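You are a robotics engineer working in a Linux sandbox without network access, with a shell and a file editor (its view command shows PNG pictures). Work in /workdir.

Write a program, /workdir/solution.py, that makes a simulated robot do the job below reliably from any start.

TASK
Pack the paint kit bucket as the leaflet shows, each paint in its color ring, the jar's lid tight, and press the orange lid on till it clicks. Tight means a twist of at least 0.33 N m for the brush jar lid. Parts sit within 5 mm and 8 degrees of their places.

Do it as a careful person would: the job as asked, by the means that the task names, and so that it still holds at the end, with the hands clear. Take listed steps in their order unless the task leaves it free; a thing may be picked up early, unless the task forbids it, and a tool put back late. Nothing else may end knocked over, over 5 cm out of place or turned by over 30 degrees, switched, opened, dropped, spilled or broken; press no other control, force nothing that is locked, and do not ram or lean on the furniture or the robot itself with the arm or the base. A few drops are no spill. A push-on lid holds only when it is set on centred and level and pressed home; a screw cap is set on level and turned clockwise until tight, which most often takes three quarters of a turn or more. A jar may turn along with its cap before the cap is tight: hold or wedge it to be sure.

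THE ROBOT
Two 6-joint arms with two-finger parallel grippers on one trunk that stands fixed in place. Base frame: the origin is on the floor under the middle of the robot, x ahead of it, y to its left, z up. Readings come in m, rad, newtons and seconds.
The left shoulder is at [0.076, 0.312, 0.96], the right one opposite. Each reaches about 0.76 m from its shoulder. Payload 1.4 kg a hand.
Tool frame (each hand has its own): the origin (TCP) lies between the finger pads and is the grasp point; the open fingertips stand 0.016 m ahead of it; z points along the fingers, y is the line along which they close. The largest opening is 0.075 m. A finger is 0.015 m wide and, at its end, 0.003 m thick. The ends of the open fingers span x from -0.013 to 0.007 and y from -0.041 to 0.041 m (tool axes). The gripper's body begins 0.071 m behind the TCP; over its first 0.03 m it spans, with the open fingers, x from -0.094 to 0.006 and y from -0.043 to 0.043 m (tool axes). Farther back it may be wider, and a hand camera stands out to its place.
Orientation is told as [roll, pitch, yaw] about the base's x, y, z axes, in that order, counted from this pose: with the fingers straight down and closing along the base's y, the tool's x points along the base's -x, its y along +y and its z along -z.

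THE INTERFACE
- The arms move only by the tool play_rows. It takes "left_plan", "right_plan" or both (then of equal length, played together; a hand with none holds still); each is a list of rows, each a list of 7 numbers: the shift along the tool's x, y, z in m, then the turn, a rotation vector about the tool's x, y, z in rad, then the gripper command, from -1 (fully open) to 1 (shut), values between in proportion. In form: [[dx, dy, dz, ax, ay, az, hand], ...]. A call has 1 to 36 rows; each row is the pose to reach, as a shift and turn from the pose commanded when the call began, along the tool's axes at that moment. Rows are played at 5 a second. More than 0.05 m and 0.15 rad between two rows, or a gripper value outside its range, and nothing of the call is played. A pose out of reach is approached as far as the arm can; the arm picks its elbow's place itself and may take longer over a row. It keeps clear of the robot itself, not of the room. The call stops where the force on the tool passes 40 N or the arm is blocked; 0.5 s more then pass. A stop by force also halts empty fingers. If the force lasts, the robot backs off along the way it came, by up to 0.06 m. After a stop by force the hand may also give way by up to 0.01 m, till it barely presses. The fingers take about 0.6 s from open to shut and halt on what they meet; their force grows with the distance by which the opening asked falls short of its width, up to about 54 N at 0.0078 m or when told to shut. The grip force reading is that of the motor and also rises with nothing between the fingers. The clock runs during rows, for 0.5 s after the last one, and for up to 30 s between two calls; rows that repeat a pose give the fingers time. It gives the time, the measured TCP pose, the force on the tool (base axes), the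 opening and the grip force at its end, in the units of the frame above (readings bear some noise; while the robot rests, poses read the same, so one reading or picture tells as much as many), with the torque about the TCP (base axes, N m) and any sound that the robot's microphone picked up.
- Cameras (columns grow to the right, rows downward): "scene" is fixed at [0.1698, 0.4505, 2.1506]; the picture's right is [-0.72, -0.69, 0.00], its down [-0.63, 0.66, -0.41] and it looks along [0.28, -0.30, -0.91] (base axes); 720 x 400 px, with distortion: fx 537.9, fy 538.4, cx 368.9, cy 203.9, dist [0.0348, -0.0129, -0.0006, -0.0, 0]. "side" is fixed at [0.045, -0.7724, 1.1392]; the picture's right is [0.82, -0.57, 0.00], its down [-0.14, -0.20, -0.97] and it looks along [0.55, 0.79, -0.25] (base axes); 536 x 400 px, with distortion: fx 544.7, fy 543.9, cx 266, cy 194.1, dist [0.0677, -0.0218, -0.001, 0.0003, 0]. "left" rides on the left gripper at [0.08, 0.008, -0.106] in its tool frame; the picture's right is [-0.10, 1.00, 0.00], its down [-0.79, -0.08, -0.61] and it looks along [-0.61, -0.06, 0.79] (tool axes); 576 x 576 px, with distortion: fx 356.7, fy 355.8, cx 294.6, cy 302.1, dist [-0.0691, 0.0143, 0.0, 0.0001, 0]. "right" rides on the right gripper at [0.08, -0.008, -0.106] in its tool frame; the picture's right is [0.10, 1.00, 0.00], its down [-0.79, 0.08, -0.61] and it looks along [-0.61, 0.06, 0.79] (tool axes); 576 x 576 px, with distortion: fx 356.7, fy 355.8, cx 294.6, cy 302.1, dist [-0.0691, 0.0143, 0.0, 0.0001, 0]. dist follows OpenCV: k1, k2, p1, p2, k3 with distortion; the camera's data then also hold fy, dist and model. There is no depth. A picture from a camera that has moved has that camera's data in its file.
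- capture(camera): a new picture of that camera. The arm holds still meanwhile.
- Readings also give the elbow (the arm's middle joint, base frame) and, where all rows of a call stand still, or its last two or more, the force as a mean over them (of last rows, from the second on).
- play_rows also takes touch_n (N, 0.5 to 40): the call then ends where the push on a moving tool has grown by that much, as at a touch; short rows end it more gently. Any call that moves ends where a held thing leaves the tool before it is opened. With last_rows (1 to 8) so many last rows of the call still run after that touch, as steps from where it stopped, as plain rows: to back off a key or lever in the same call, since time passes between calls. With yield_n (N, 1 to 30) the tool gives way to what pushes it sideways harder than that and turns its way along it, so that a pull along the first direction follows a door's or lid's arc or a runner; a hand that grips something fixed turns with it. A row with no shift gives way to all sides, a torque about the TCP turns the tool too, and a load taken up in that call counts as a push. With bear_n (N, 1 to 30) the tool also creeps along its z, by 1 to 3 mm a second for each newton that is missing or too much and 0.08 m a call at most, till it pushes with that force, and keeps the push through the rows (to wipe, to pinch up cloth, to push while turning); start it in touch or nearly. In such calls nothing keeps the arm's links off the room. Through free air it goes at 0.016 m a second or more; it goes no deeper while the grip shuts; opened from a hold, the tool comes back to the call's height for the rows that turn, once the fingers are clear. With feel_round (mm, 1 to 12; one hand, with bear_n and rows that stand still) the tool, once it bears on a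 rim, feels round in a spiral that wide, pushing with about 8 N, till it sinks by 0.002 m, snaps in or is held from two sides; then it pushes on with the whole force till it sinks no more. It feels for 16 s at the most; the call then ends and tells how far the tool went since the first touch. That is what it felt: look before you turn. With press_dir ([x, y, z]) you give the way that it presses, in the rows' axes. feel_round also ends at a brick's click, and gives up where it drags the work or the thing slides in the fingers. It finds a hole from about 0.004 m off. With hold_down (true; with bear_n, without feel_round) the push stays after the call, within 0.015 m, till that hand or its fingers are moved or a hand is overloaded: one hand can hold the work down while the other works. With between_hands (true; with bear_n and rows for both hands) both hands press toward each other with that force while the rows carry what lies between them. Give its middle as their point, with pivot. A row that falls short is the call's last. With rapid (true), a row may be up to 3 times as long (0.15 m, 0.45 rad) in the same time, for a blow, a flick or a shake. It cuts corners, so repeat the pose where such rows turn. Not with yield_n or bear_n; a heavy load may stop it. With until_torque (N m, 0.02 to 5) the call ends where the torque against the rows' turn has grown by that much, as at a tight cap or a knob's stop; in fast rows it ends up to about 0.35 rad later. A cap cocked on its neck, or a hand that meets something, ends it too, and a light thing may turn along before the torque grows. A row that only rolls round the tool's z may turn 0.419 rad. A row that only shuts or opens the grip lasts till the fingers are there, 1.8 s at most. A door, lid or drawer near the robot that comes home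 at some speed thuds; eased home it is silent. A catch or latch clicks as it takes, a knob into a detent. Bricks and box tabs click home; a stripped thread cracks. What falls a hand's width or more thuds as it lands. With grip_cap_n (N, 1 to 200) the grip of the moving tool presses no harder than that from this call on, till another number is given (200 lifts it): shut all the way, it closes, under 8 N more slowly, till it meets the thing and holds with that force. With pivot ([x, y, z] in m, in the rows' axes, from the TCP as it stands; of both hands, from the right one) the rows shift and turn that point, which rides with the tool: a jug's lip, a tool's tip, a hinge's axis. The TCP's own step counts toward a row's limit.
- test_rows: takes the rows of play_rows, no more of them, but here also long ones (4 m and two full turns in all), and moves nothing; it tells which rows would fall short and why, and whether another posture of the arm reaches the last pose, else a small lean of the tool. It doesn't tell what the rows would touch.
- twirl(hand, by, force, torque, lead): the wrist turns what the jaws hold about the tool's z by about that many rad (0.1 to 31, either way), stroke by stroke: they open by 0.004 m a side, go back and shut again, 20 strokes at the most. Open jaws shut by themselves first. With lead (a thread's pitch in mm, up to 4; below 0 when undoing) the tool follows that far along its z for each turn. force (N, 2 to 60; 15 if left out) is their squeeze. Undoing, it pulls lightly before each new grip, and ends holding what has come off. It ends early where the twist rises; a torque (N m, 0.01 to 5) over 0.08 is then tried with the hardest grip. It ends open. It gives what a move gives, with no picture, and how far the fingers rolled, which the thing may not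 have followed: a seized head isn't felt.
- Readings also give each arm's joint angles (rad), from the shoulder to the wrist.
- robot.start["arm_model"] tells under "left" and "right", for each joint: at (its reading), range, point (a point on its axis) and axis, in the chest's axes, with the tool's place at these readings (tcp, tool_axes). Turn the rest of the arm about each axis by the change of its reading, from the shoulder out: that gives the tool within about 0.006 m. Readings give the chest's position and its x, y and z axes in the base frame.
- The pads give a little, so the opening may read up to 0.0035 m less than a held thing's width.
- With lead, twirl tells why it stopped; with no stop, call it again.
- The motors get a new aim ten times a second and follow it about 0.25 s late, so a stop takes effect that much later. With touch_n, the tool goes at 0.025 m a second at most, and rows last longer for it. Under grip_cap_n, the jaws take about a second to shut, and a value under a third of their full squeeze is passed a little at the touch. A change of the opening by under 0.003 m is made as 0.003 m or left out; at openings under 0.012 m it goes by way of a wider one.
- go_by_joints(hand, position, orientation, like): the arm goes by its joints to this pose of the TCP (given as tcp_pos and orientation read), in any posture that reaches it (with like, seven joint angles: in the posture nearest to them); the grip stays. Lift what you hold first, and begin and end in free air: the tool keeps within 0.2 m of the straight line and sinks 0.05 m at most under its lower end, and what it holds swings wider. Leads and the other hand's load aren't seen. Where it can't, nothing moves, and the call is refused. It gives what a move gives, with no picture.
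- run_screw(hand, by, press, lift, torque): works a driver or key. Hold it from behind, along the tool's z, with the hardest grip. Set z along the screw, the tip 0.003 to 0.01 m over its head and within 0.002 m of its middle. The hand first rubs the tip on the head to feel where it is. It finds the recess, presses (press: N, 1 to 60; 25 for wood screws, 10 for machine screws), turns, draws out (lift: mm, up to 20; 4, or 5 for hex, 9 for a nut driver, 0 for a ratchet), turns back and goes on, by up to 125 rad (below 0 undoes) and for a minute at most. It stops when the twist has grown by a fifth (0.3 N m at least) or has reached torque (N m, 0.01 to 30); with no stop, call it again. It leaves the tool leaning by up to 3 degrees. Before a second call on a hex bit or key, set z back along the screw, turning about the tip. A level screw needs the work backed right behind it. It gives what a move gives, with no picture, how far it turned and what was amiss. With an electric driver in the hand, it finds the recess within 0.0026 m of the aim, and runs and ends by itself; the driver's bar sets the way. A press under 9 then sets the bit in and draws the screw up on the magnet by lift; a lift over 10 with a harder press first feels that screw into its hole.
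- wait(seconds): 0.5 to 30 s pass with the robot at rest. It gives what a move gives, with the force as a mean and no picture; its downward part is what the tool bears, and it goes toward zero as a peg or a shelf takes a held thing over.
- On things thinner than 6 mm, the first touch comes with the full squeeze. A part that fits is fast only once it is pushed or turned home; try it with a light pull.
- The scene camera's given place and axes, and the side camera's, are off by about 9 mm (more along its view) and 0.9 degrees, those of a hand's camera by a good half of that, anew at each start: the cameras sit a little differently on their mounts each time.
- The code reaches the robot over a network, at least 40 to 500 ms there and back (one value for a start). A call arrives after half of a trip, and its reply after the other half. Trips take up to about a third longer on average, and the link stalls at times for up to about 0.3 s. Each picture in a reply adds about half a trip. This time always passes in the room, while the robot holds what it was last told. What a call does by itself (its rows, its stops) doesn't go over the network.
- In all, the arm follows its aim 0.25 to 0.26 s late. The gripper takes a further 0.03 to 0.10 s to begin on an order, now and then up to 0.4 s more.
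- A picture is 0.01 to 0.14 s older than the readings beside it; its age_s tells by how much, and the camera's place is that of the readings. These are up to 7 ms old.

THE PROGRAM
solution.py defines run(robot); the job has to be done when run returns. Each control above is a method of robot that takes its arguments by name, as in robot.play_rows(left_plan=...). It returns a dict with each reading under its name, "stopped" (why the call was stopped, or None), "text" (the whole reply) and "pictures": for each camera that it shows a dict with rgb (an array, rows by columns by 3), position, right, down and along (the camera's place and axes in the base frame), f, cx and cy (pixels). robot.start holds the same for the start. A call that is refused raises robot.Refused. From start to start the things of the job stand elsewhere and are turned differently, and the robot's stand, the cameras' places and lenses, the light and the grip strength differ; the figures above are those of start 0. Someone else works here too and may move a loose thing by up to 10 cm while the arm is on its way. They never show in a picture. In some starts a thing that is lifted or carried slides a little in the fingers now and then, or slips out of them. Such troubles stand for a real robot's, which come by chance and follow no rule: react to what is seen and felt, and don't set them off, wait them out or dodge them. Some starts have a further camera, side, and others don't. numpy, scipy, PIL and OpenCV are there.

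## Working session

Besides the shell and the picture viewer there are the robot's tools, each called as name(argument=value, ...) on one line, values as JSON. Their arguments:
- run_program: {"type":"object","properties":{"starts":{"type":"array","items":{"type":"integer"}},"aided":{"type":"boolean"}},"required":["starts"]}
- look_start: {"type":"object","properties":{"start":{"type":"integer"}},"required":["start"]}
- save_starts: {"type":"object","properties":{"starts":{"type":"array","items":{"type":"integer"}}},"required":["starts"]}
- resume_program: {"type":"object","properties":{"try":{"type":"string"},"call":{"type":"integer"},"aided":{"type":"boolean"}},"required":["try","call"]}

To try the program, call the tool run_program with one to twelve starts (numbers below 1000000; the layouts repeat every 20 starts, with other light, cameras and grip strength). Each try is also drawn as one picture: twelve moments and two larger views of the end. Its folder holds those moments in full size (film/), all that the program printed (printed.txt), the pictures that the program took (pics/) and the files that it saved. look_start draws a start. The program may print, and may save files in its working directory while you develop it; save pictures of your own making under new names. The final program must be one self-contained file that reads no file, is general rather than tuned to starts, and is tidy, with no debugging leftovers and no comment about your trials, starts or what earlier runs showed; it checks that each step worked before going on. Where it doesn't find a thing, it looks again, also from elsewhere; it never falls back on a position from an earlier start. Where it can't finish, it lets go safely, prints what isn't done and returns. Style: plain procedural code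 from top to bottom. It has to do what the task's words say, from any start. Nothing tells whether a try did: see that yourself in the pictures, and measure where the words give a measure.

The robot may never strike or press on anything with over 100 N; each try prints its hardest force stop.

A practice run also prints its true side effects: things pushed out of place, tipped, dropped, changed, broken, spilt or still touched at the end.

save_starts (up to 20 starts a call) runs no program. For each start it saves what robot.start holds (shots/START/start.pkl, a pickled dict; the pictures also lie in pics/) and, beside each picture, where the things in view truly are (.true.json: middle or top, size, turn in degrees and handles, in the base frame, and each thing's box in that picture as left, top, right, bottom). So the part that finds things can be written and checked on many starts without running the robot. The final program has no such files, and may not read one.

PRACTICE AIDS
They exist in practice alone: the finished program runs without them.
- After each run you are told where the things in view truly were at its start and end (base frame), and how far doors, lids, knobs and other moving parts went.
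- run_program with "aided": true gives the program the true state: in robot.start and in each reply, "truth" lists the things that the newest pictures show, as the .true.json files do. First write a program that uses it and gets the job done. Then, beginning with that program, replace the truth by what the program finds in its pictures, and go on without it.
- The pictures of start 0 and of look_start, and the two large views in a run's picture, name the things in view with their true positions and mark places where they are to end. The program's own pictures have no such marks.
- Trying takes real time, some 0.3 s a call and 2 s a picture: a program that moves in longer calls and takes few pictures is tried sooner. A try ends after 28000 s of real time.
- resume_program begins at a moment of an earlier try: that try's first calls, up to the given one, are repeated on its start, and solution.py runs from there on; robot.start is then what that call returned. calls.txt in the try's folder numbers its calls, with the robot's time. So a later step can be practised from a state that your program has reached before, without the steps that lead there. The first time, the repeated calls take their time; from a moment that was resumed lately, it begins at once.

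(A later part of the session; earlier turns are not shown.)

```bash
cd /workdir && cat src/e_move.py src/f_plan.py
```

```text
# ---------------------------------------------------------------- moving the arms

RUN_UPS = np.array(np.meshgrid([1, -1], [0], *[[1, -1]] * 4)).reshape(6, -1).T


def heed(w, reply):
    """Takes in the readings of a reply."""
    w.reply = reply
    w.clicks += any(line.startswith("heard") and ("snap" in line or "click" in line) for line in reply["text"].splitlines())
    for hand, arm in w.arms.items():
        q = solve(arm, tool_reading(reply, hand), np.array(reply[hand + "_joint angles"])[JOINTS])[0][0]
        keep, shake = np.exp(-norm(q - arm.q) / 0.6), arm.slots[2]
        w.x[shake] *= keep
        w.P[shake, :] *= keep
        w.P[:, shake] *= keep
        loosen(w, shake, SHAKE * np.sqrt(1 - keep ** 2))
        arm.way = np.clip(arm.way + (q - arm.q) / 0.003, -1, 1)
        arm.q, arm.opening = q, reply[hand + "_opening"]
    refresh(w, w.x)


def rows_for(arm, aims):
    steps = inv(chain(arm, arm.aim)[0]) @ chain(arm, np.array(aims))[0]
    return np.c_[steps[:, :3, 3], rotvec(steps), np.full(len(steps), arm.grip)].tolist()


def play(w, arm, aims, **options):
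    """Plays joint aims as rows. Returns whether all of them were played."""
    reply = w.robot.play_rows(**{arm.name + "_plan": rows_for(arm, aims)}, **options)
    heed(w, reply)
    whole = not reply["stopped"] and "out of reach" not in reply["text"]
    arm.aim, arm.strain = (aims[-1], arm.strain) if whole else (arm.q + arm.side * PLAY, np.zeros(6))
    if "now the measured one" in reply["text"]:
        arm.aim, arm.side, arm.strain = arm.q, np.zeros(6), np.zeros(6)
    return whole


def strain_for(arm, q, push):
    """How far the aim has to lie beyond the soft joints for the tool to push down with this force."""
    T, points, axes = chain(arm, q)
    return np.cross(axes, T[:3, 3] - points) @ (-push * Z) / STIFFNESS


def travel(w, arm, path, pace=1.0, rest=2, push=0.0):
    """Goes through a list of joint readings. The aim runs ahead of each joint by the play that friction gives it."""
    corners, q, moved = [arm.aim], arm.q, 0
    for target in path:
        step = np.where(np.abs(target - q) > 7e-4, target - q, 0)
        side, strain = np.where(step != 0, np.sign(step), arm.side), strain_for(arm, target, push)
        corners.append(corners[-1] + (side - arm.side) * PLAY)
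        corners.append(corners[-1] + step + strain - arm.strain)
        q, arm.side, arm.strain, moved = q + step, side, strain, moved + np.abs(step)
    line = np.concatenate([[corners[0]], *[between(a, b, 8) for a, b in zip(corners, corners[1:])]])
    T = chain(arm, line)[0]
    strides = gap(T[:-1], T[1:])
    effort = np.maximum(norm(strides[:, :3]) / 0.04, norm(strides[:, 3:]) / 0.12)
    slack = np.arange(len(effort)) // 8 % 2 == 0
    clock = np.r_[0, np.cumsum(effort / np.where(slack, 1, pace) + 1e-9)]
    ticks = np.r_[between(0, clock[-1] - min(0.35, 0.3 * clock[-1]), int(np.ceil(clock[-1]))), [clock[-1]] * rest, clock[-1]]
    aims = np.clip(np.stack([np.interp(ticks, clock, column) for column in line.T], 1), *(arm.limits + [-0.08, -0.02]).T)
    whole = all(play(w, arm, aims[k:k + 36]) for k in range(0, len(aims), 36))
    if whole:
        arm.way = np.where(moved > 0.02, arm.side, arm.way)
        refresh(w, w.x)
    return whole


def ease(w, arm):
    """Lets the aim sink back to where the arm is, so that it neither bears nor presses."""
    arm.side, arm.strain = np.zeros((2, 6))
    play(w, arm, between(arm.aim, arm.q, 1 + int(np.abs(arm.aim - arm.q).sum() / 0.06)))


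def set_fingers(w, arm, opening):
    arm.grip = float(np.clip(1 - opening / 0.0375, -1, 1))
    play(w, arm, [arm.aim] * 3)


def miss_of(arm, T, point):
    """The shift of a point of the tool, and the turn, that are missing to the pose T."""
    return np.r_[apply(T, point) - apply(arm.T, point), rotvec(T @ inv(arm.T))]


def home_in(w, arm, T, point=np.zeros(3), within=MM, tries=3):
    """Brings the tool to a nearby pose by the readings, caring most for one of its points. Returns the miss there.

    The joints stick on short moves, so the tool comes down on the pose with a run-up in each joint but the stiffest.
    """
    for _ in range(tries):
        miss = miss_of(arm, T, point)
        if norm(miss * [1, 1, 0.25, 0.04, 0.04, 0.04]) < within:
            break
        tool, points, axes = chain(arm, arm.q)
        J = np.c_[np.cross(axes, apply(tool, point) - points), 0.08 * axes] * np.abs(RUN_UPS[:1].T)
        steer = np.linalg.solve(J @ J.T + 0.008 ** 2 * np.eye(6), J * [1, 1, 1, 0.08, 0.08, 0.08])
        target, sinking = arm.q + steer @ miss, -0.012 * steer[:, 2]
        if norm(miss * [1, 1, 0.7, 0.3, 0.3, 0.3]) > 0.009:
            target, margin = (a[0] for a in reach(w, arm, T, arm.q))
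            if margin < 0.02:
                break
        runs = np.where(np.abs(sinking) > 0.015, sinking, 0.015 * RUN_UPS)
        run = runs[(norm((runs - sinking) @ J[:, :3]) + 0.5 * MM * (np.sign(runs) != arm.side).sum(1)).argmin()]
        target = target - np.abs(RUN_UPS[0]) * (np.sign(run) - arm.way) * w.x[arm.joint_slot[12:]]
        travel(w, arm, [target - run, target], 0.15)
    return miss_of(arm, T, point)


# ---------------------------------------------------------------- keeping clear

def gripper(arm, opening):
    """Points on the hand in its tool frame, each with the room that it needs."""
    ribs = np.array([[(6.5, 0, 15), (7.5, 0, -15), (8, 1, -31), (8, 2, -55), (8, 3, -70)],
                     [(6.5, 2.5, 15), (8, 7, -15), (8, 13, -31), (8.5, 22, -55), (8.5, 24, -70)],
                     [(-6, 0, 15), (-29, 0, -15), (-45, 1, -31), (-94, 3, -54), (-94, 3, -70)],
                     [(-6, 2.5, 15), (-29, 5, -15), (-45, 10, -31), (-94, 20, -54), (-94, 20, -70)]]) * MM
    faces = np.concatenate(between(ribs[:2], ribs[2:], 4)[:3])
    finger = np.concatenate([between(a, b, int(norm(b - a) / pitch) + 1) for lines, pitch in ((ribs, 4 * MM), (faces, 12 * MM))
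                             for line in lines for a, b in zip(line, line[1:])] + [ribs[:, 0]])
    corners = np.array([(6, 45, -71), (-94, 45, -71), (-94, -45, -71), (6, -45, -71), (6, 45, -71)]) * MM
    body = np.concatenate([between(a, b, 14) for a, b in zip(corners, corners[1:])] + [between(corners[0], corners[2], 6)])
    balls = np.r_[between((-44 * MM, 0, -0.08), (-44 * MM, 0, -0.26), 6), between((0, 0, -0.14), arm.given_mount[:3, 3], 5)]
    P = np.concatenate([*on_fingers(finger, opening), body, balls])
    needs = np.r_[np.where(P[:-11, 2] > 8 * MM, -4, 0), [38] * 6, [8] * 4, 18] * MM
    return P, needs


def clearance(arm, T, opening, things, load=None, far=0.012):
    """The least room that the hand, with the points of a load, has among things at each of the poses T, up to far."""
    P, needs = gripper(arm, opening)
    if load is not None:
        P, needs = np.r_[P, load], np.r_[needs, np.zeros(len(load))]
    P = apply(T, P)
    standing, bulky = [t for t in things if t.name != "mat"], needs > 0
    space = np.empty(P.shape[:-1])
    space[..., bulky], space[..., ~bulky] = room(standing, P[..., bulky, :], 0.065), room(standing, P[..., ~bulky, :], far)
    return ((np.minimum(space, P[..., 2]) if len(standing) < len(things) else space) - needs).min(-1, initial=far)


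def tip_point(w, arm):
    """The point of the tool that matters most: the foot of what it holds, else the grasp point."""
    return apply(inv(arm.T), w.things[arm.holds].T[:3, 3]) if arm.holds else np.zeros(3)


def column(w, arm, T, lifts, near):
    """Joint readings for the pose T raised by each lift, leaning forward no more than the arm needs; None where it can't."""
    pivot = apply(T, tip_point(w, arm))
    across = np.cross(unit(np.r_[pivot[:2] - arm.points[0, :2], 0]), Z)
    leans = frame(pivot) @ spin(across, np.arange(0, 42, 3) * DEG) @ frame(-pivot) @ T
    q, margin = reach(w, arm, np.stack([raised(leans, dz) for dz in lifts]), near)
    good = margin.reshape(len(lifts), -1) > 0.05
    return [row[fine.argmax()] if fine.any() else None for row, fine in zip(q.reshape(len(lifts), -1, 6), good)]


def go_over(w, arm, T):
    """Takes the tool up, across and down to the pose T, as low as is safe. Returns whether it got there."""
    goal, arm.watches = column(w, arm, T, [0], None)[0], False
    if goal is None:
        return False
    things = known(w, family(w, arm.name))
    load = apply(inv(arm.T) @ w.things[arm.holds].T, w.things[arm.holds].skin[::3]) if arm.holds else None
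    heights = np.arange(min(arm.T[2, 3], T[2, 3]), 0.34, 0.02)
    up = column(w, arm, arm.T, np.maximum(heights - arm.T[2, 3], 0), arm.q)
    down = column(w, arm, T, np.maximum(heights - T[2, 3], 0), goal)
    ways = [k for k in range(len(heights)) if up[k] is not None and down[k] is not None]
    if not ways:
        return False
    opening = arm.opening if arm.holds else max(arm.opening, 0.0375 * (1 - arm.grip))
    rooms = [clearance(arm, true_tool(w, arm, between(up[k], down[k], 24)), opening, things, load, 0.025).min() for k in ways]
    top = ways[np.argmax(np.array(rooms) - 1e-5 * np.arange(len(ways)))]
    pace = 0.7 if arm.holds else 1.0
    rising = [up[k] for k in ways if k <= top and heights[k] > arm.T[2, 3] + 5 * MM]
    sinking = [down[k] for k in ways[::-1] if k < top and heights[k] > T[2, 3] + 5 * MM] + [goal]
    if rising and not travel(w, arm, rising, pace, rest=0):
        return False
    if heights[top] < T[2, 3] + 5 * MM:
        there = travel(w, arm, [goal], pace)
    else:
        there = travel(w, arm, [down[top]], pace, rest=0) and travel(w, arm, sinking, 0.6 * pace)
    if there and np.abs(arm.aim - arm.q - arm.side * PLAY).max() > 0.035:
        arm.aim = arm.q + arm.side * PLAY
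    return there


def pointing(position, bearing, lean):
    """The tool's pose at a position, its fingers leaning from straight down toward a bearing."""
    return frame(position) @ spin(Z, bearing) @ spin(-Y, lean) @ DOWN


def park(w, arm):
    """Takes an arm out of the way, to its own side."""
    side = np.sign(arm.points[0, 1])
    T = pointing(np.r_[arm.points[0, :2] + [0.21, 0.19 * side], 0.25], 0.5 * side, 0)
    if norm(arm.T[:3, 3] - T[:3, 3]) > 0.07:
        go_over(w, arm, T)


def other_arm(w, arm):
    return next(other for other in w.arms.values() if other is not arm)


def make_way(w, arm):
    park(w, other_arm(w, arm))
# ---------------------------------------------------------------- choosing grasps and spots

PAD = np.array([-2, 0, 5]) * MM
LEANS = np.array([-45, -30, -20, -10, 0, 8, 15, 22, 30, 37, 45, 52, 60]) * DEG
AWKWARD = 0.5 * np.abs(LEANS - 5 * DEG) + 2 * np.maximum(np.abs(LEANS) - 30 * DEG, 0)
GRIPS = dict(  # the point between the pads, the bearing and sideways slant of the fingers, and the width there
    paint=[((0, 0, 74), 0, 0, 26)], varnish=[((0, 0, 74), 0, 0, 32)], jar=[((0, 0, 70), 0, 0, 38.8)],
    cap=[((0, 0, 13), 0, 0, 45)], closed=[((0, 0, 76), 0, 0, 45)], dauber=[((0, 0, 28), 0, 0, 14)],
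    brush=[((x, -8, z), yaw, slant, 16) for yaw in (90, -90)
           for x, z, slant in ((0, 12, 0), (2, 13.6, 20), (-2, 13.6, -20), (3.5, 14.6, 28), (-3.5, 14.6, -28))],
    caddy=[((0, y, 74), yaw, 0, 10.2) for y in (0, -15, 15) for yaw in (90, -90)],
    tray=[((0, 0, 24), yaw, 0, width) for yaw, width in ((90, 9.2), (-90, 9.2), (0, 56))],
    lid=[((0, y, 30), yaw, 0, 14) for y in (0, -15, 15) for yaw in (90, -90)],
    bucket=[((x, y, 122), 0, 0, 2.8) for x in (0, -20, 20) for y in (-108.4, 108.4)]
    + [((-78, 0, 122), yaw, 0, 2.8) for yaw in (90, -90)])


def grasps_of(w, name):
    """Each way to hold a thing: the tool's pose in the thing's frame, the width there, and what speaks against it."""
    grasps, widths, against = [], [], []
    kind = "paint" if name in PAINTS else "closed" if name == w.things["cap"].parent else name.split()[0]
    for point, yaw, slant, width in GRIPS[kind]:
        grasps.append(frame(np.multiply(point, MM)) @ spin(Y, slant * DEG) @ pointing(np.zeros(3), yaw * DEG, LEANS) @ frame(-PAD))
        widths.append(np.full(len(LEANS), width * MM))
        against.append((name != "bucket") * abs(point[1]) / 100 + abs(slant) / 40 + AWKWARD)
    return np.concatenate(grasps), np.concatenate(widths), np.concatenate(against)


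def alike(name, T):
    """The poses that come to the same as T for a thing: all turns of it if it is round."""
    return T @ spin(Z, np.arange(0, 1 if name in TURNS else 360, 15) * DEG)


def posed(w, name, T):
    """A copy of a thing at another pose."""
    return Record(**{**vars(w.things[name]), "T": T})


def merits(w, arm, T, opening, things, lift, target=()):
    """How good tool poses T are, there and on the way up by lift: -1 if out of reach, the room lacking if too tight."""
    shape, T = T.shape[:-2], T.reshape(-1, 4, 4)
    opening, merit = np.broadcast_to(opening, shape).ravel(), np.full(len(T), -1.0)
    k = np.flatnonzero((T[:, 2, 2] < -0.3) & (norm(apply(T, [(-0.044, 0, -0.24)])[:, 0, :2] - arm.points[0, :2]) < 0.56))
    margin = np.zeros(len(T))
    for dz in (0, lift):
        if len(k):
            found = reach(w, arm, raised(T[k], dz))[1]
            margin[k] = np.minimum(margin[k], found) if dz else found
            k = k[margin[k] > 0.07]
    standing = [t for t in things if t.name != "mat"]
    for width in np.unique(opening[k]):
        m = k[opening[k] == width]
        space = np.min([clearance(arm, raised(T[m], dz), width, standing) for dz in (0, 0.015, 0.04)], 0)
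        least = np.minimum(space, clearance(arm, T[m], width, [w.things["mat"], *target]))
        merit[m] = np.where(least > 0, 1.5 * np.sqrt(np.clip(space / 0.012, 0, 1)) + 0.8 * np.minimum(margin[m] / 0.2, 1), least)
    return merit.reshape(shape)


def sighted(arm, merit, T, spot, things):
    """The merits of tool poses T, lessened where other things hide a spot from the hand's camera."""
    eyes = apply(T[merit > 0], [arm.given_mount[:3, 3]])
    lines = eyes + (spot - eyes) * np.linspace(0, 0.88, 24)[:, None]
    merit[merit > 0] *= np.where(room(things, lines, 0.005).min(1) > 3 * MM, 1, 0.4)
    return merit


def wide(width):
    return np.minimum(width + 0.018, 0.075)


def holds_on(w, name, T, things):
    """For each hand the grasps that it can take on a thing at T, with their merits and the tool's poses."""
    grasps, widths, against = grasps_of(w, name)
    tools, holds = alike(name, T)[None] @ grasps[:, None], []
    for arm in w.arms.values():
        merit = merits(w, arm, tools, wide(widths)[:, None], things, 0.03, [posed(w, name, T)])
        merit = sighted(arm, merit, tools, apply(T, w.things[name].high * [0, 0, 0.7]), things)
        best, k = (merit - 1e-3 * norm(rotvec(tools @ DOWN))).argmax(1), np.flatnonzero(merit.max(1) > 0)
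        if len(k):
            holds.append(Record(arm=arm, merit=merit.max(1)[k], tools=tools[k, best[k]], grasps=grasps[k], widths=widths[k],
                                against=against[k]))
    return holds


def holds_now(w, name, things):
    """The same for a thing where it is; if it is in a hand, just that grasp."""
    thing = w.things[name]
    if thing.parent not in HANDS:
        return holds_on(w, name, thing.T, things)
    arm = w.arms[thing.parent]
    return [Record(arm=arm, merit=np.array([2.0]), tools=arm.T[None], grasps=(inv(thing.T) @ arm.T)[None],
                   widths=np.array([arm.width]), against=np.zeros(1))]


def leaving(w, arm, name, seat, things, grasps, widths):
    """For each grasp its best merit at a seat, and the thing's pose, turn and drop for that."""
    turns, drops = alike(name, np.eye(4)), np.linspace(0, seat.drop, 3 if seat.drop else 1)
    poses = np.concatenate([raised(seat_pose(w, seat) @ turns, dz) for dz in drops])
    merit = np.concatenate([merits(w, arm, part[None] @ grasps[:, None], widths[:, None] + 0.007, things, seat.entry - dz + 0.008)
                            for part, dz in zip(np.split(poses, len(drops)), drops)], 1)
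    poised = raised(seat_pose(w, seat), seat.entry + 5 * MM)
    merit = sighted(arm, merit, (poised @ np.tile(turns, (len(drops), 1, 1)))[None] @ grasps[:, None], poised[:3, 3], things)
    merit = np.where(merit > 0, merit * (1 - 6 * np.repeat(drops, len(turns))), merit)
    best = (merit - 1e-4 * norm(rotvec(poses[None] @ grasps[:, None] @ DOWN))).argmax(1)
    return merit.max(1), turns[best % len(turns)], drops[best // len(turns)]


def seat_on(parent, local, entry=0.0, drop=0.0, hands=HANDS, hidden=False):
    """A place for a thing.

    entry is how far above it the thing begins to go in, and drop how far it may be let fall.
    A hidden seat can't be seen by the hand that brings the thing.
    """
    return Record(parent=parent, local=local, entry=entry, drop=drop, hands=hands, hidden=hidden)


def seat_pose(w, seat):
    return node_of(w, seat.parent, w.x)[0] @ seat.local


def plan_carry(w, name, holds, seat, things):
    """The best of these holds to take a thing to a seat, or None."""
    best = None
    for hold in (hold for hold in holds if hold.arm.name in seat.hands):
        there = leaving(w, hold.arm, name, seat, things, hold.grasps, hold.widths)[0]
        total = np.where(there > 0, 2 + np.minimum(there, hold.merit) + 0.3 * (there + hold.merit) - hold.against, 0)
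        i = total.argmax()
        if total[i] > (best.merit if best else 0):
            best = Record(arm=hold.arm, tool=hold.tools[i], width=hold.widths[i], opening=wide(hold.widths[i]), merit=total[i])
    return best
```

```bash
cd /workdir && cat src/g_find.py src/h_carry.py
```

```text
# ---------------------------------------------------------------- finding things

LARGE = ["lid", "caddy", "tray", "bucket"]
PLAIN = 0.6


def rests_of(thing):
    """How a thing may rest on the mat: upright, or on its side too if it is a bottle that was lost."""
    side = frame(thing.high[0] * Z) @ spin(X, np.pi / 2) @ frame(-thing.high[2] / 2 * Z)
    return [np.eye(4), side] if thing.known and thing.name in HOLES else [np.eye(4)]


def locate(w, names, pics, centre=None, radius=None):
    """Searches pictures for things, on the whole mat or round a centre. The plainest finds are taken first."""
    if centre is None:
        mat = w.things["mat"]
        centre, radius = mat.T[:2, 3], np.abs(mat.T[:2, :2]) @ mat.high[:2]

    def best(name):
        return max((search(w, pic, name, centre, radius, rest) for pic in pics for rest in rests_of(w.things[name])),
                   key=lambda find: find[0])

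    finds, taken = {name: best(name) for name in names}, []
    for _ in range(3 * len(names)):
        name = max(finds, key=lambda n: finds[n][0], default=None)
        if name is None or finds[name][0] < PLAIN:
            break
        T = finds.pop(name)[1]
        if vacant(w, name, T[:3, 3], 0.005):
            turns = T @ spin(Z, np.arange(symmetry(name)) * 2 * np.pi / symmetry(name))
            put(w, name, None, turns[norm(rotvec(turns @ inv(w.things[name].T))).argmin()], 5 * ON_MAT)
            taken.append(name)
        else:
            finds[name] = best(name)
    return taken


def view_from(w, arm, spot):
    """Takes a picture from high up, with a spot of the table near its middle."""
    toward = spot[:2] - arm.points[0, :2]
    out = np.clip(norm(toward) - 0.08, 0.25, 0.42)
    stand, lean = arm.points[0, :2] + unit(toward) * out, np.clip(1.8 * (norm(toward) - out), 12 * DEG, 35 * DEG)
    make_way(w, arm)
    go_over(w, arm, pointing(np.r_[stand, 0.235], np.arctan2(*toward[::-1]), lean))
    if arm.opening < 0.07:
        set_fingers(w, arm, 0.075)
    return look(w, arm.name)


def watch_pose(w, arm, seat):
    """A pose for the other hand from which its camera sees the held thing go into its seat, or None."""
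    watcher, thing = other_arm(w, arm), w.things[arm.holds]
    poised = raised(seat_pose(w, seat), seat.entry + 5 * MM)
    foot = apply(poised, thing.skin[thing.skin[:, 2] < 5 * MM])
    foot, things = foot[::1 + len(foot) // 12], known(w, ["mat", thing.name])
    P, needs = gripper(arm, arm.opening)
    busy = poised @ inv(thing.T) @ arm.T
    hand = KDTree(np.concatenate([apply(raised(busy, dz), P) for dz in (0, 0.05, 0.1)]))
    bearings = -np.sign(watcher.points[0, 1]) * np.arange(45, 121, 15) * DEG
    best, best_merit = None, 0
    for distance in (0.26, 0.3, 0.34, 0.38):
        T = np.concatenate([pointing(poised[:3, 3], b, np.arange(2, 43, 8) * DEG) for b in bearings])
        T = T @ frame(distance * np.array([0.3, 0, -0.95]) - watcher.mount[:3, 3])
        for pose in T[(reach(w, watcher, T)[1] > 0.12) & (clearance(watcher, T, 0.075, things, far=0.03) > 0.025)]:
            lines = foot + (apply(pose, watcher.mount[:3, 3]) - foot) * np.linspace(0.03, 0.8, 45)[:, None, None]
            free = np.minimum(room(things, lines), KDTree(apply(busy, P)).query(lines)[0] - 4 * MM).min(0) > 2 * MM
            merit = free.mean() / distance
            if merit > best_merit and hand.query(apply(pose, P))[0].min() > 0.07:
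                best, best_merit = pose, merit
    return best


def views(w, arms):
    """Pictures of each arm's half of the mat."""
    mat = w.things["mat"].T[:3, 3]
    for arm in arms:
        for y in (0.33, 0.07):
            yield view_from(w, arm, mat + [-0.05, y * np.sign(arm.points[0, 1]), 0])


def find_mat(w, pic):
    """Finds the mat in the picture from above, trying other heights of the table if need be."""
    found = []
    for rise in (0, -0.04, 0.04, -0.08, 0.08):
        trial = Record(**{**vars(pic), "C": raised(pic.C, -rise)})
        found.append((*search(w, trial, "mat", (0.58, 0), (0.15, 0.15)), rise))
        if found[-1][0] > 0.2:
            break
    _, T, rise = max(found, key=lambda find: find[0])
    if T is None:
        raise RuntimeError("the mat was not found")
    w.level += rise
    put(w, "mat", None, T, 20 * ON_MAT * [1, 1, 0, 0, 0, 0.2])
    pic.C = raised(pic.C, -rise)


def unknown(w):
    return [name for name, thing in w.things.items() if not thing.known]


def survey(w):
    """Finds the large things from above, and then all the rest from the hands."""
    for hand, arm in w.arms.items():
        prepare(w, hand, w.robot.start["pictures"][hand])
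        park(w, arm)
    above = take_picture(w, "scene")
    find_mat(w, above)
    locate(w, LARGE, [above])
    for thing in known(w):
        loosen(w, thing.slot, 0.02 * ON_MAT * [1, 1, 0, 0, 0, 0.1])
    fit(w, above)
    pics = list(views(w, w.arms.values()))
    locate(w, [name for name in unknown(w) if name in LARGE], pics)
    locate(w, unknown(w), pics)
    for name in unknown(w):
        hunt(w, name)


def shows(pic, names, share=0.4):
    """Whether a good share of these things' edges were where they should be in a picture."""
    return matched(pic.support, names) > share and sum(pic.support.get(name, (0, 0))[1] for name in names) >= 10


def missing(w, pic, thing):
    """Whether a picture shows plainly that a thing is not where it should be."""
    if pic.support.get(thing.name, (0, 0))[1] <= 25 or shows(pic, [thing.name], 0.25):
        return False
    return agreement(pic, pic.C, thing, known(w, [thing.name]), grey_of(w, pic, pic.C)) < 0.25


def observe(w, arm):
    """Looks with a hand's camera, and notes what is no longer where it stood."""
    pic = look(w, arm.name)
    for thing in known(w, ["mat"]):
        if shows(pic, [thing.name], 0.55):
            thing.doubted = False
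        elif thing.parent is None and missing(w, pic, thing):
            thing.doubted = True
    return pic


def hunt(w, name):
    """Looks for a lost thing from one place after another."""
    thing = w.things[name]
    arms = sorted((a for a in w.arms.values() if not a.holds), key=lambda a: norm(a.points[0] - thing.T[:3, 3]))
    if thing.known:
        pic = view_from(w, arms[0], thing.T[:3, 3])
        there = shows(pic, family(w, name), 0.3 if thing.parent else 0.5)
        if there or locate(w, [name], [pic], thing.T[:2, 3], np.array([0.12, 0.12])):
            thing.doubted = False
            look(w, arms[0].name)
            return
    for pic in views(w, arms):
        if locate(w, [name], [pic]):
            return
    for arm in arms:
        park(w, arm)
    if not locate(w, [name], [look(w, "scene")]):
        raise RuntimeError(f"the {name} was not found")


def upright(T):
    """The pose on the mat under T."""
    return frame(T[:3, 3] * [1, 1, 0]) @ spin(Z, yaw_of(T))


def still_held(arm):
    return arm.opening > max(arm.shut - 0.003, MM)


def check_grips(w):
    """Notes a thing that has left the fingers. It is to be looked for under the hand."""
    for arm in w.arms.values():
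        if arm.holds and not still_held(arm):
            thing, seat, arm.holds = w.things[arm.holds], SEATS.get(arm.holds), None
            if seat and norm((seat_pose(w, seat) - thing.T)[:2, 3]) < 0.012:
                put(w, thing.name, seat.parent, seat_pose(w, seat), IN_SEAT)
            else:
                put(w, thing.name, None, upright(thing.T), 5 * ON_MAT)
            thing.doubted = True


def settle_doubts(w):
    check_grips(w)
    for thing in known(w):
        if thing.doubted:
            hunt(w, thing.name)
# ---------------------------------------------------------------- taking and setting down

POISED = 7 * MM
PECKS = np.array([(0, 0, 0), (0, 0, 0), (-2.5, 0, 0), (0, 2.5, 0), (2.5, 0, 0), (0, -2.5, 0),
                  (-3, 3, 0), (3, 3, 0), (3, -3, 0), (-3, -3, 0)]) * MM


def lifted(w, arm, T, heights, pace=0.5):
    """Takes the tool straight through the pose T raised by each height."""
    path = [q for q in column(w, arm, T, heights, arm.q) if q is not None]
    return bool(path) and travel(w, arm, path, pace)


def approach(w, name, plan):
    """Brings the open fingers round a thing, by a look from above it and one from close by. Returns whether they are there."""
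    arm, thing = plan.arm, w.things[name]
    start = thing.T
    grasp = inv(start) @ plan.tool
    others = known(w, ["mat", *family(w, name)])
    space = min(clearance(arm, plan.tool, plan.opening, others), 8 * MM)
    make_way(w, arm)
    arm.grip = 1 - plan.opening / 0.0375
    if not go_over(w, arm, raised(plan.tool, 0.05)):
        return False
    if not shows(observe(w, arm), family(w, name)):
        thing.doubted = True
        return False
    if norm(thing.T[:3, 3] - start[:3, 3]) > 0.015 or clearance(arm, thing.T @ grasp, plan.opening, others) < space - 2 * MM:
        return False
    home_in(w, arm, raised(thing.T @ grasp, 0.035), within=2.5 * MM)
    lifted(w, arm, thing.T @ grasp, [0.015, 0])
    for _ in range(3):
        if not shows(observe(w, arm), family(w, name), 0.3) or norm(thing.T[:3, 3] - start[:3, 3]) > 0.02:
            lifted(w, arm, arm.T, [0.025, 0.05])
            thing.doubted = True
            return False
        if norm(miss_of(arm, thing.T @ grasp, PAD)[:3]) < 2 * MM:
            break
        if norm(home_in(w, arm, thing.T @ grasp, PAD, 1.2 * MM)[:3]) < 1.5 * MM:
            break
    return True


def clasp(w, plan):
    """Shuts the fingers. Unless they stop at the planned width, they open again and withdraw."""
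    ease(w, plan.arm)
    set_fingers(w, plan.arm, 0)
    if max(plan.width - 0.008, MM) < plan.arm.opening < plan.width + 0.003:
        plan.arm.width, plan.arm.shut = plan.width, plan.arm.opening
        return True
    set_fingers(w, plan.arm, plan.opening)
    lifted(w, plan.arm, plan.arm.T, [0.025, 0.05])
    return False


def take(w, name, plan):
    """Grips a thing. Returns whether the fingers hold it."""
    arm, thing = plan.arm, w.things[name]
    grasp = inv(thing.T) @ plan.tool
    if not approach(w, name, plan):
        return False
    held = inv(arm.T) @ thing.T
    if not clasp(w, plan):
        loosen(w, thing.slot, 0.005 * ON_MAT)
        return False
    put(w, name, arm.name, arm.T @ clamped(held, grasp), IN_HAND)
    arm.holds = name
    return True


def clamped(held, grasp):
    """A thing's pose in the tool frame once the pads have centred it and squared it up."""
    pinched = apply(grasp, PAD)
    across = held[:3, :3] @ grasp[:3, 1]
    R = turn(np.cross(across, Y)) @ held[:3, :3]
    return frame(apply(held, pinched) * [1, 0, 1] - R @ pinched, R)


def goal_of(w, arm, seat, height):
    """The tool's pose that brings the held thing to a height over its seat."""
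    return raised(seat_pose(w, seat), height) @ inv(w.things[arm.holds].T) @ arm.T


def short_of(w, arm, seat, height):
    return miss_of(arm, goal_of(w, arm, seat, height), tip_point(w, arm))


def all_clear(w, arm, seat):
    """Looks, and tells whether the thing is still held and all round its seat is as it was."""
    for onlooker in (arm, other_arm(w, arm)):
        if onlooker is arm or onlooker.watches:
            observe(w, onlooker)
    spot = seat_pose(w, seat)[:3, 3]
    return still_held(arm) and not any(t.doubted and norm(t.T[:3, 3] - spot) < 0.3 for t in known(w))


def line_up(w, arm, seat, height, within):
    """Brings the held thing to a height over its seat, by sight. Returns whether all was clear."""
    for _ in range(4):
        if not all_clear(w, arm, seat):
            return False
        if norm(short_of(w, arm, seat, height) * [1, 1, 0.2, 0.03, 0.03, 0.03]) < within:
            break
        home_in(w, arm, goal_of(w, arm, seat, height), tip_point(w, arm), 0.8 * within)
    return True


def height_over(w, arm, seat):
    return -short_of(w, arm, seat, 0)[2]


def lower(w, arm, seat):
    """Lowers the held thing straight down, feeling first whether it goes into its seat. Returns whether it did."""
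    def sinks(depth, need):
        lifted(w, arm, arm.T, [max(seat.entry - depth, seat.drop - 3 * MM) - height_over(w, arm, seat)], 0.06)
        if depth > 0.01:
            look(w, arm.name)
        return height_over(w, arm, seat) < seat.entry - need

    if seat.entry and not (sinks(0.009, 0.004) and sinks(0.016, min(0.007, 0.55 * seat.entry))):
        return False
    for _ in range(2):
        left = height_over(w, arm, seat) - seat.drop
        if left > 2 * MM:
            lifted(w, arm, arm.T, -between(0, min(left + 2 * MM, 0.06), 1 + int(left / 0.02)), 0.3 if seat.entry else 0.15)
    return height_over(w, arm, seat) < seat.drop + 0.012


def peck(w, arm, seat):
    """Tries the held thing on its seat, then round it, learning from each touch. Returns whether it went in."""
    for aside in PECKS:
        aim = seat_on(seat.parent, frame(aside * (0.55 if arm.holds == "cap" else 1)) @ seat.local)
        if not line_up(w, arm, aim, seat.entry + POISED, 1.2 * MM if seat.entry else 3.5 * MM):
            break
        if lower(w, arm, seat):
            return True
        ease(w, arm)
        if abs(height_over(w, arm, seat) - seat.entry) < 5 * MM:
            touches(w, arm.holds, seat.parent, seat.local[2, 3] + seat.entry)
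        lifted(w, arm, arm.T, [seat.entry + POISED - height_over(w, arm, seat)])
    return False


def bring_in(w, arm, seat):
    """Takes the held thing into a seat without letting go. Returns the seat as it was used, or None if it failed."""
    thing = w.things[arm.holds]
    things = known(w, family(w, thing.name))
    merit, turned, drop = leaving(w, arm, thing.name, seat, things, (inv(thing.T) @ arm.T)[None], np.array([arm.width]))
    seat = seat_on(seat.parent, seat.local @ turned[0], seat.entry, drop[0], hidden=seat.hidden)
    shaft = apply(raised(seat_pose(w, seat), np.arange(0, 0.14, 0.02)), thing.skin[::4])
    near = [apply(t.T, t.skin)[:, 2].max() for t in things if room([t], shaft).min() < 0.02]
    over, poised = max(near, default=0) - seat_pose(w, seat)[2, 3] + 0.025, seat.entry + POISED
    make_way(w, arm)
    if merit[0] < -4 * MM or not go_over(w, arm, goal_of(w, arm, seat, over)):
        return None
    post = watch_pose(w, arm, seat) if seat.hidden else None
    if post is not None:
        other_arm(w, arm).watches = go_over(w, other_arm(w, arm), post)
    if not all_clear(w, arm, seat):
        return None
    home_in(w, arm, goal_of(w, arm, seat, over - 0.008), tip_point(w, arm), 2.5 * MM)
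    lifted(w, arm, goal_of(w, arm, seat, 0), np.linspace(over - 0.008, poised, 2 + int((over - poised) / 0.03))[1:])
    if peck(w, arm, seat):
        return seat
    ease(w, arm)
    lifted(w, arm, arm.T, np.linspace(0, over - poised, 4)[1:])
    return None


def let_go(w, arm, seat):
    """Opens the fingers a little and lifts them off. Returns whether what they held is seen to stay in the seat."""
    thing, arm.holds = w.things[arm.holds], None
    if seat.parent:
        put(w, thing.name, seat.parent, seat_pose(w, seat), IN_SEAT)
    else:
        put(w, thing.name, None, upright(thing.T), 2 * ON_MAT)
    ease(w, arm)
    set_fingers(w, arm, arm.width + (0.004 if seat.parent == "tray" else 0.007))
    lifted(w, arm, arm.T, [0.02, 0.045])
    thing.doubted = missing(w, observe(w, arm), thing)
    return not thing.doubted


def set_down(w, arm, seat):
    """Puts the held thing in a seat and lets go. Returns whether it is seen to stand there."""
    seat = bring_in(w, arm, seat)
    return seat is not None and let_go(w, arm, seat)


def free_spots(w, name, things, hand):
    """Poses on the mat with room for a thing, the roomiest and handiest first."""
    mat, skin = w.things["mat"], w.things[name].skin
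    grid = np.mgrid[mat.low[0]:mat.high[0]:0.006, mat.low[1]:mat.high[1]:0.012, 0:1].reshape(3, -1).T
    turns = spin(Z, np.array([0, -np.pi / 2, np.pi / 2] if name.startswith("brush") else [0.0]))
    T = (frame(apply(mat.T, grid) * [1, 1, 0])[:, None] @ turns).reshape(-1, 4, 4)
    far = norm(T[:, :2, 3] - w.arms[hand].points[0, :2])
    T, far = T[far < 0.56], far[far < 0.56]
    P = apply(T, skin[::1 + len(skin) // 40])
    space = room([t for t in things if t.name != "mat"], P).min(1)
    inner = apply(inv(mat.T), 0.7 * P + 0.3 * T[:, None, :3, 3])
    good = (space > 7 * MM) & vacant(w, name, T[:, :3, 3]) & (np.abs(inner[..., :2]) < mat.high[:2]).all((1, 2))
    spots = []
    for spot in T[good][np.argsort((np.maximum(far, 0.4) - 8 * np.minimum(space, 0.025))[good])]:
        if all(norm(spot[:3, 3] - other[:3, 3]) > 0.05 or norm(spot[:3, 0] - other[:3, 0]) > 1 for other in spots):
            spots.append(spot)
    return spots


def stopover(w, name, seat, now, then):
    """A free spot that a thing can be brought to among the things now, and later be taken from to its seat."""
    holds = holds_now(w, name, now)
    best, best_merit = None, 0
    for hand in HANDS:
        for spot in free_spots(w, name, now + then, hand)[:6]:
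            first = plan_carry(w, name, holds, seat_on(None, spot), now)
            onward = plan_carry(w, name, holds_on(w, name, spot, then), seat, then) if first or best_merit < 1 else None
            merit = onward and (first.merit + onward.merit if first else 0.1 * onward.merit)
            if merit and merit > best_merit:
                best, best_merit = seat_on(None, spot), merit
    if best is None:
        raise RuntimeError(f"no way was found to bring the {name} to its place")
    return best


def seated(w, name, seat):
    """Whether a thing is known to sit in a seat."""
    thing = w.things[name]
    off = gap(alike(name, seat_pose(w, seat)), thing.T) * [1, 1, 1, 1, 1, name in TURNS] * (0.5 if name in HOLES else 1)
    return thing.parent == seat.parent and not thing.doubted and norm(off[0, :3]) < 4.5 * MM and norm(off[:, 3:]).min() < 6.5 * DEG


def carry(w, name, choose_seat):
    """Brings a thing to the seat that choose_seat gives, by way of a free spot where no hand can do it in one go."""
    for _ in range(10):
        settle_doubts(w)
        things, goal = known(w, family(w, name)), choose_seat(w, name)
        if seated(w, name, goal):
            return
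        holds = holds_now(w, name, things)
        seat, plan = goal, plan_carry(w, name, holds, goal, things)
        if not plan:
            seat = stopover(w, name, goal, things, things)
            plan = plan_carry(w, name, holds, seat, things)
        if not plan:
            break
        if (plan.arm.holds or take(w, name, plan)) and set_down(w, plan.arm, seat) and seat is goal and not seat.parent:
            return
    raise RuntimeError(f"the {name} could not be brought to its place")
```

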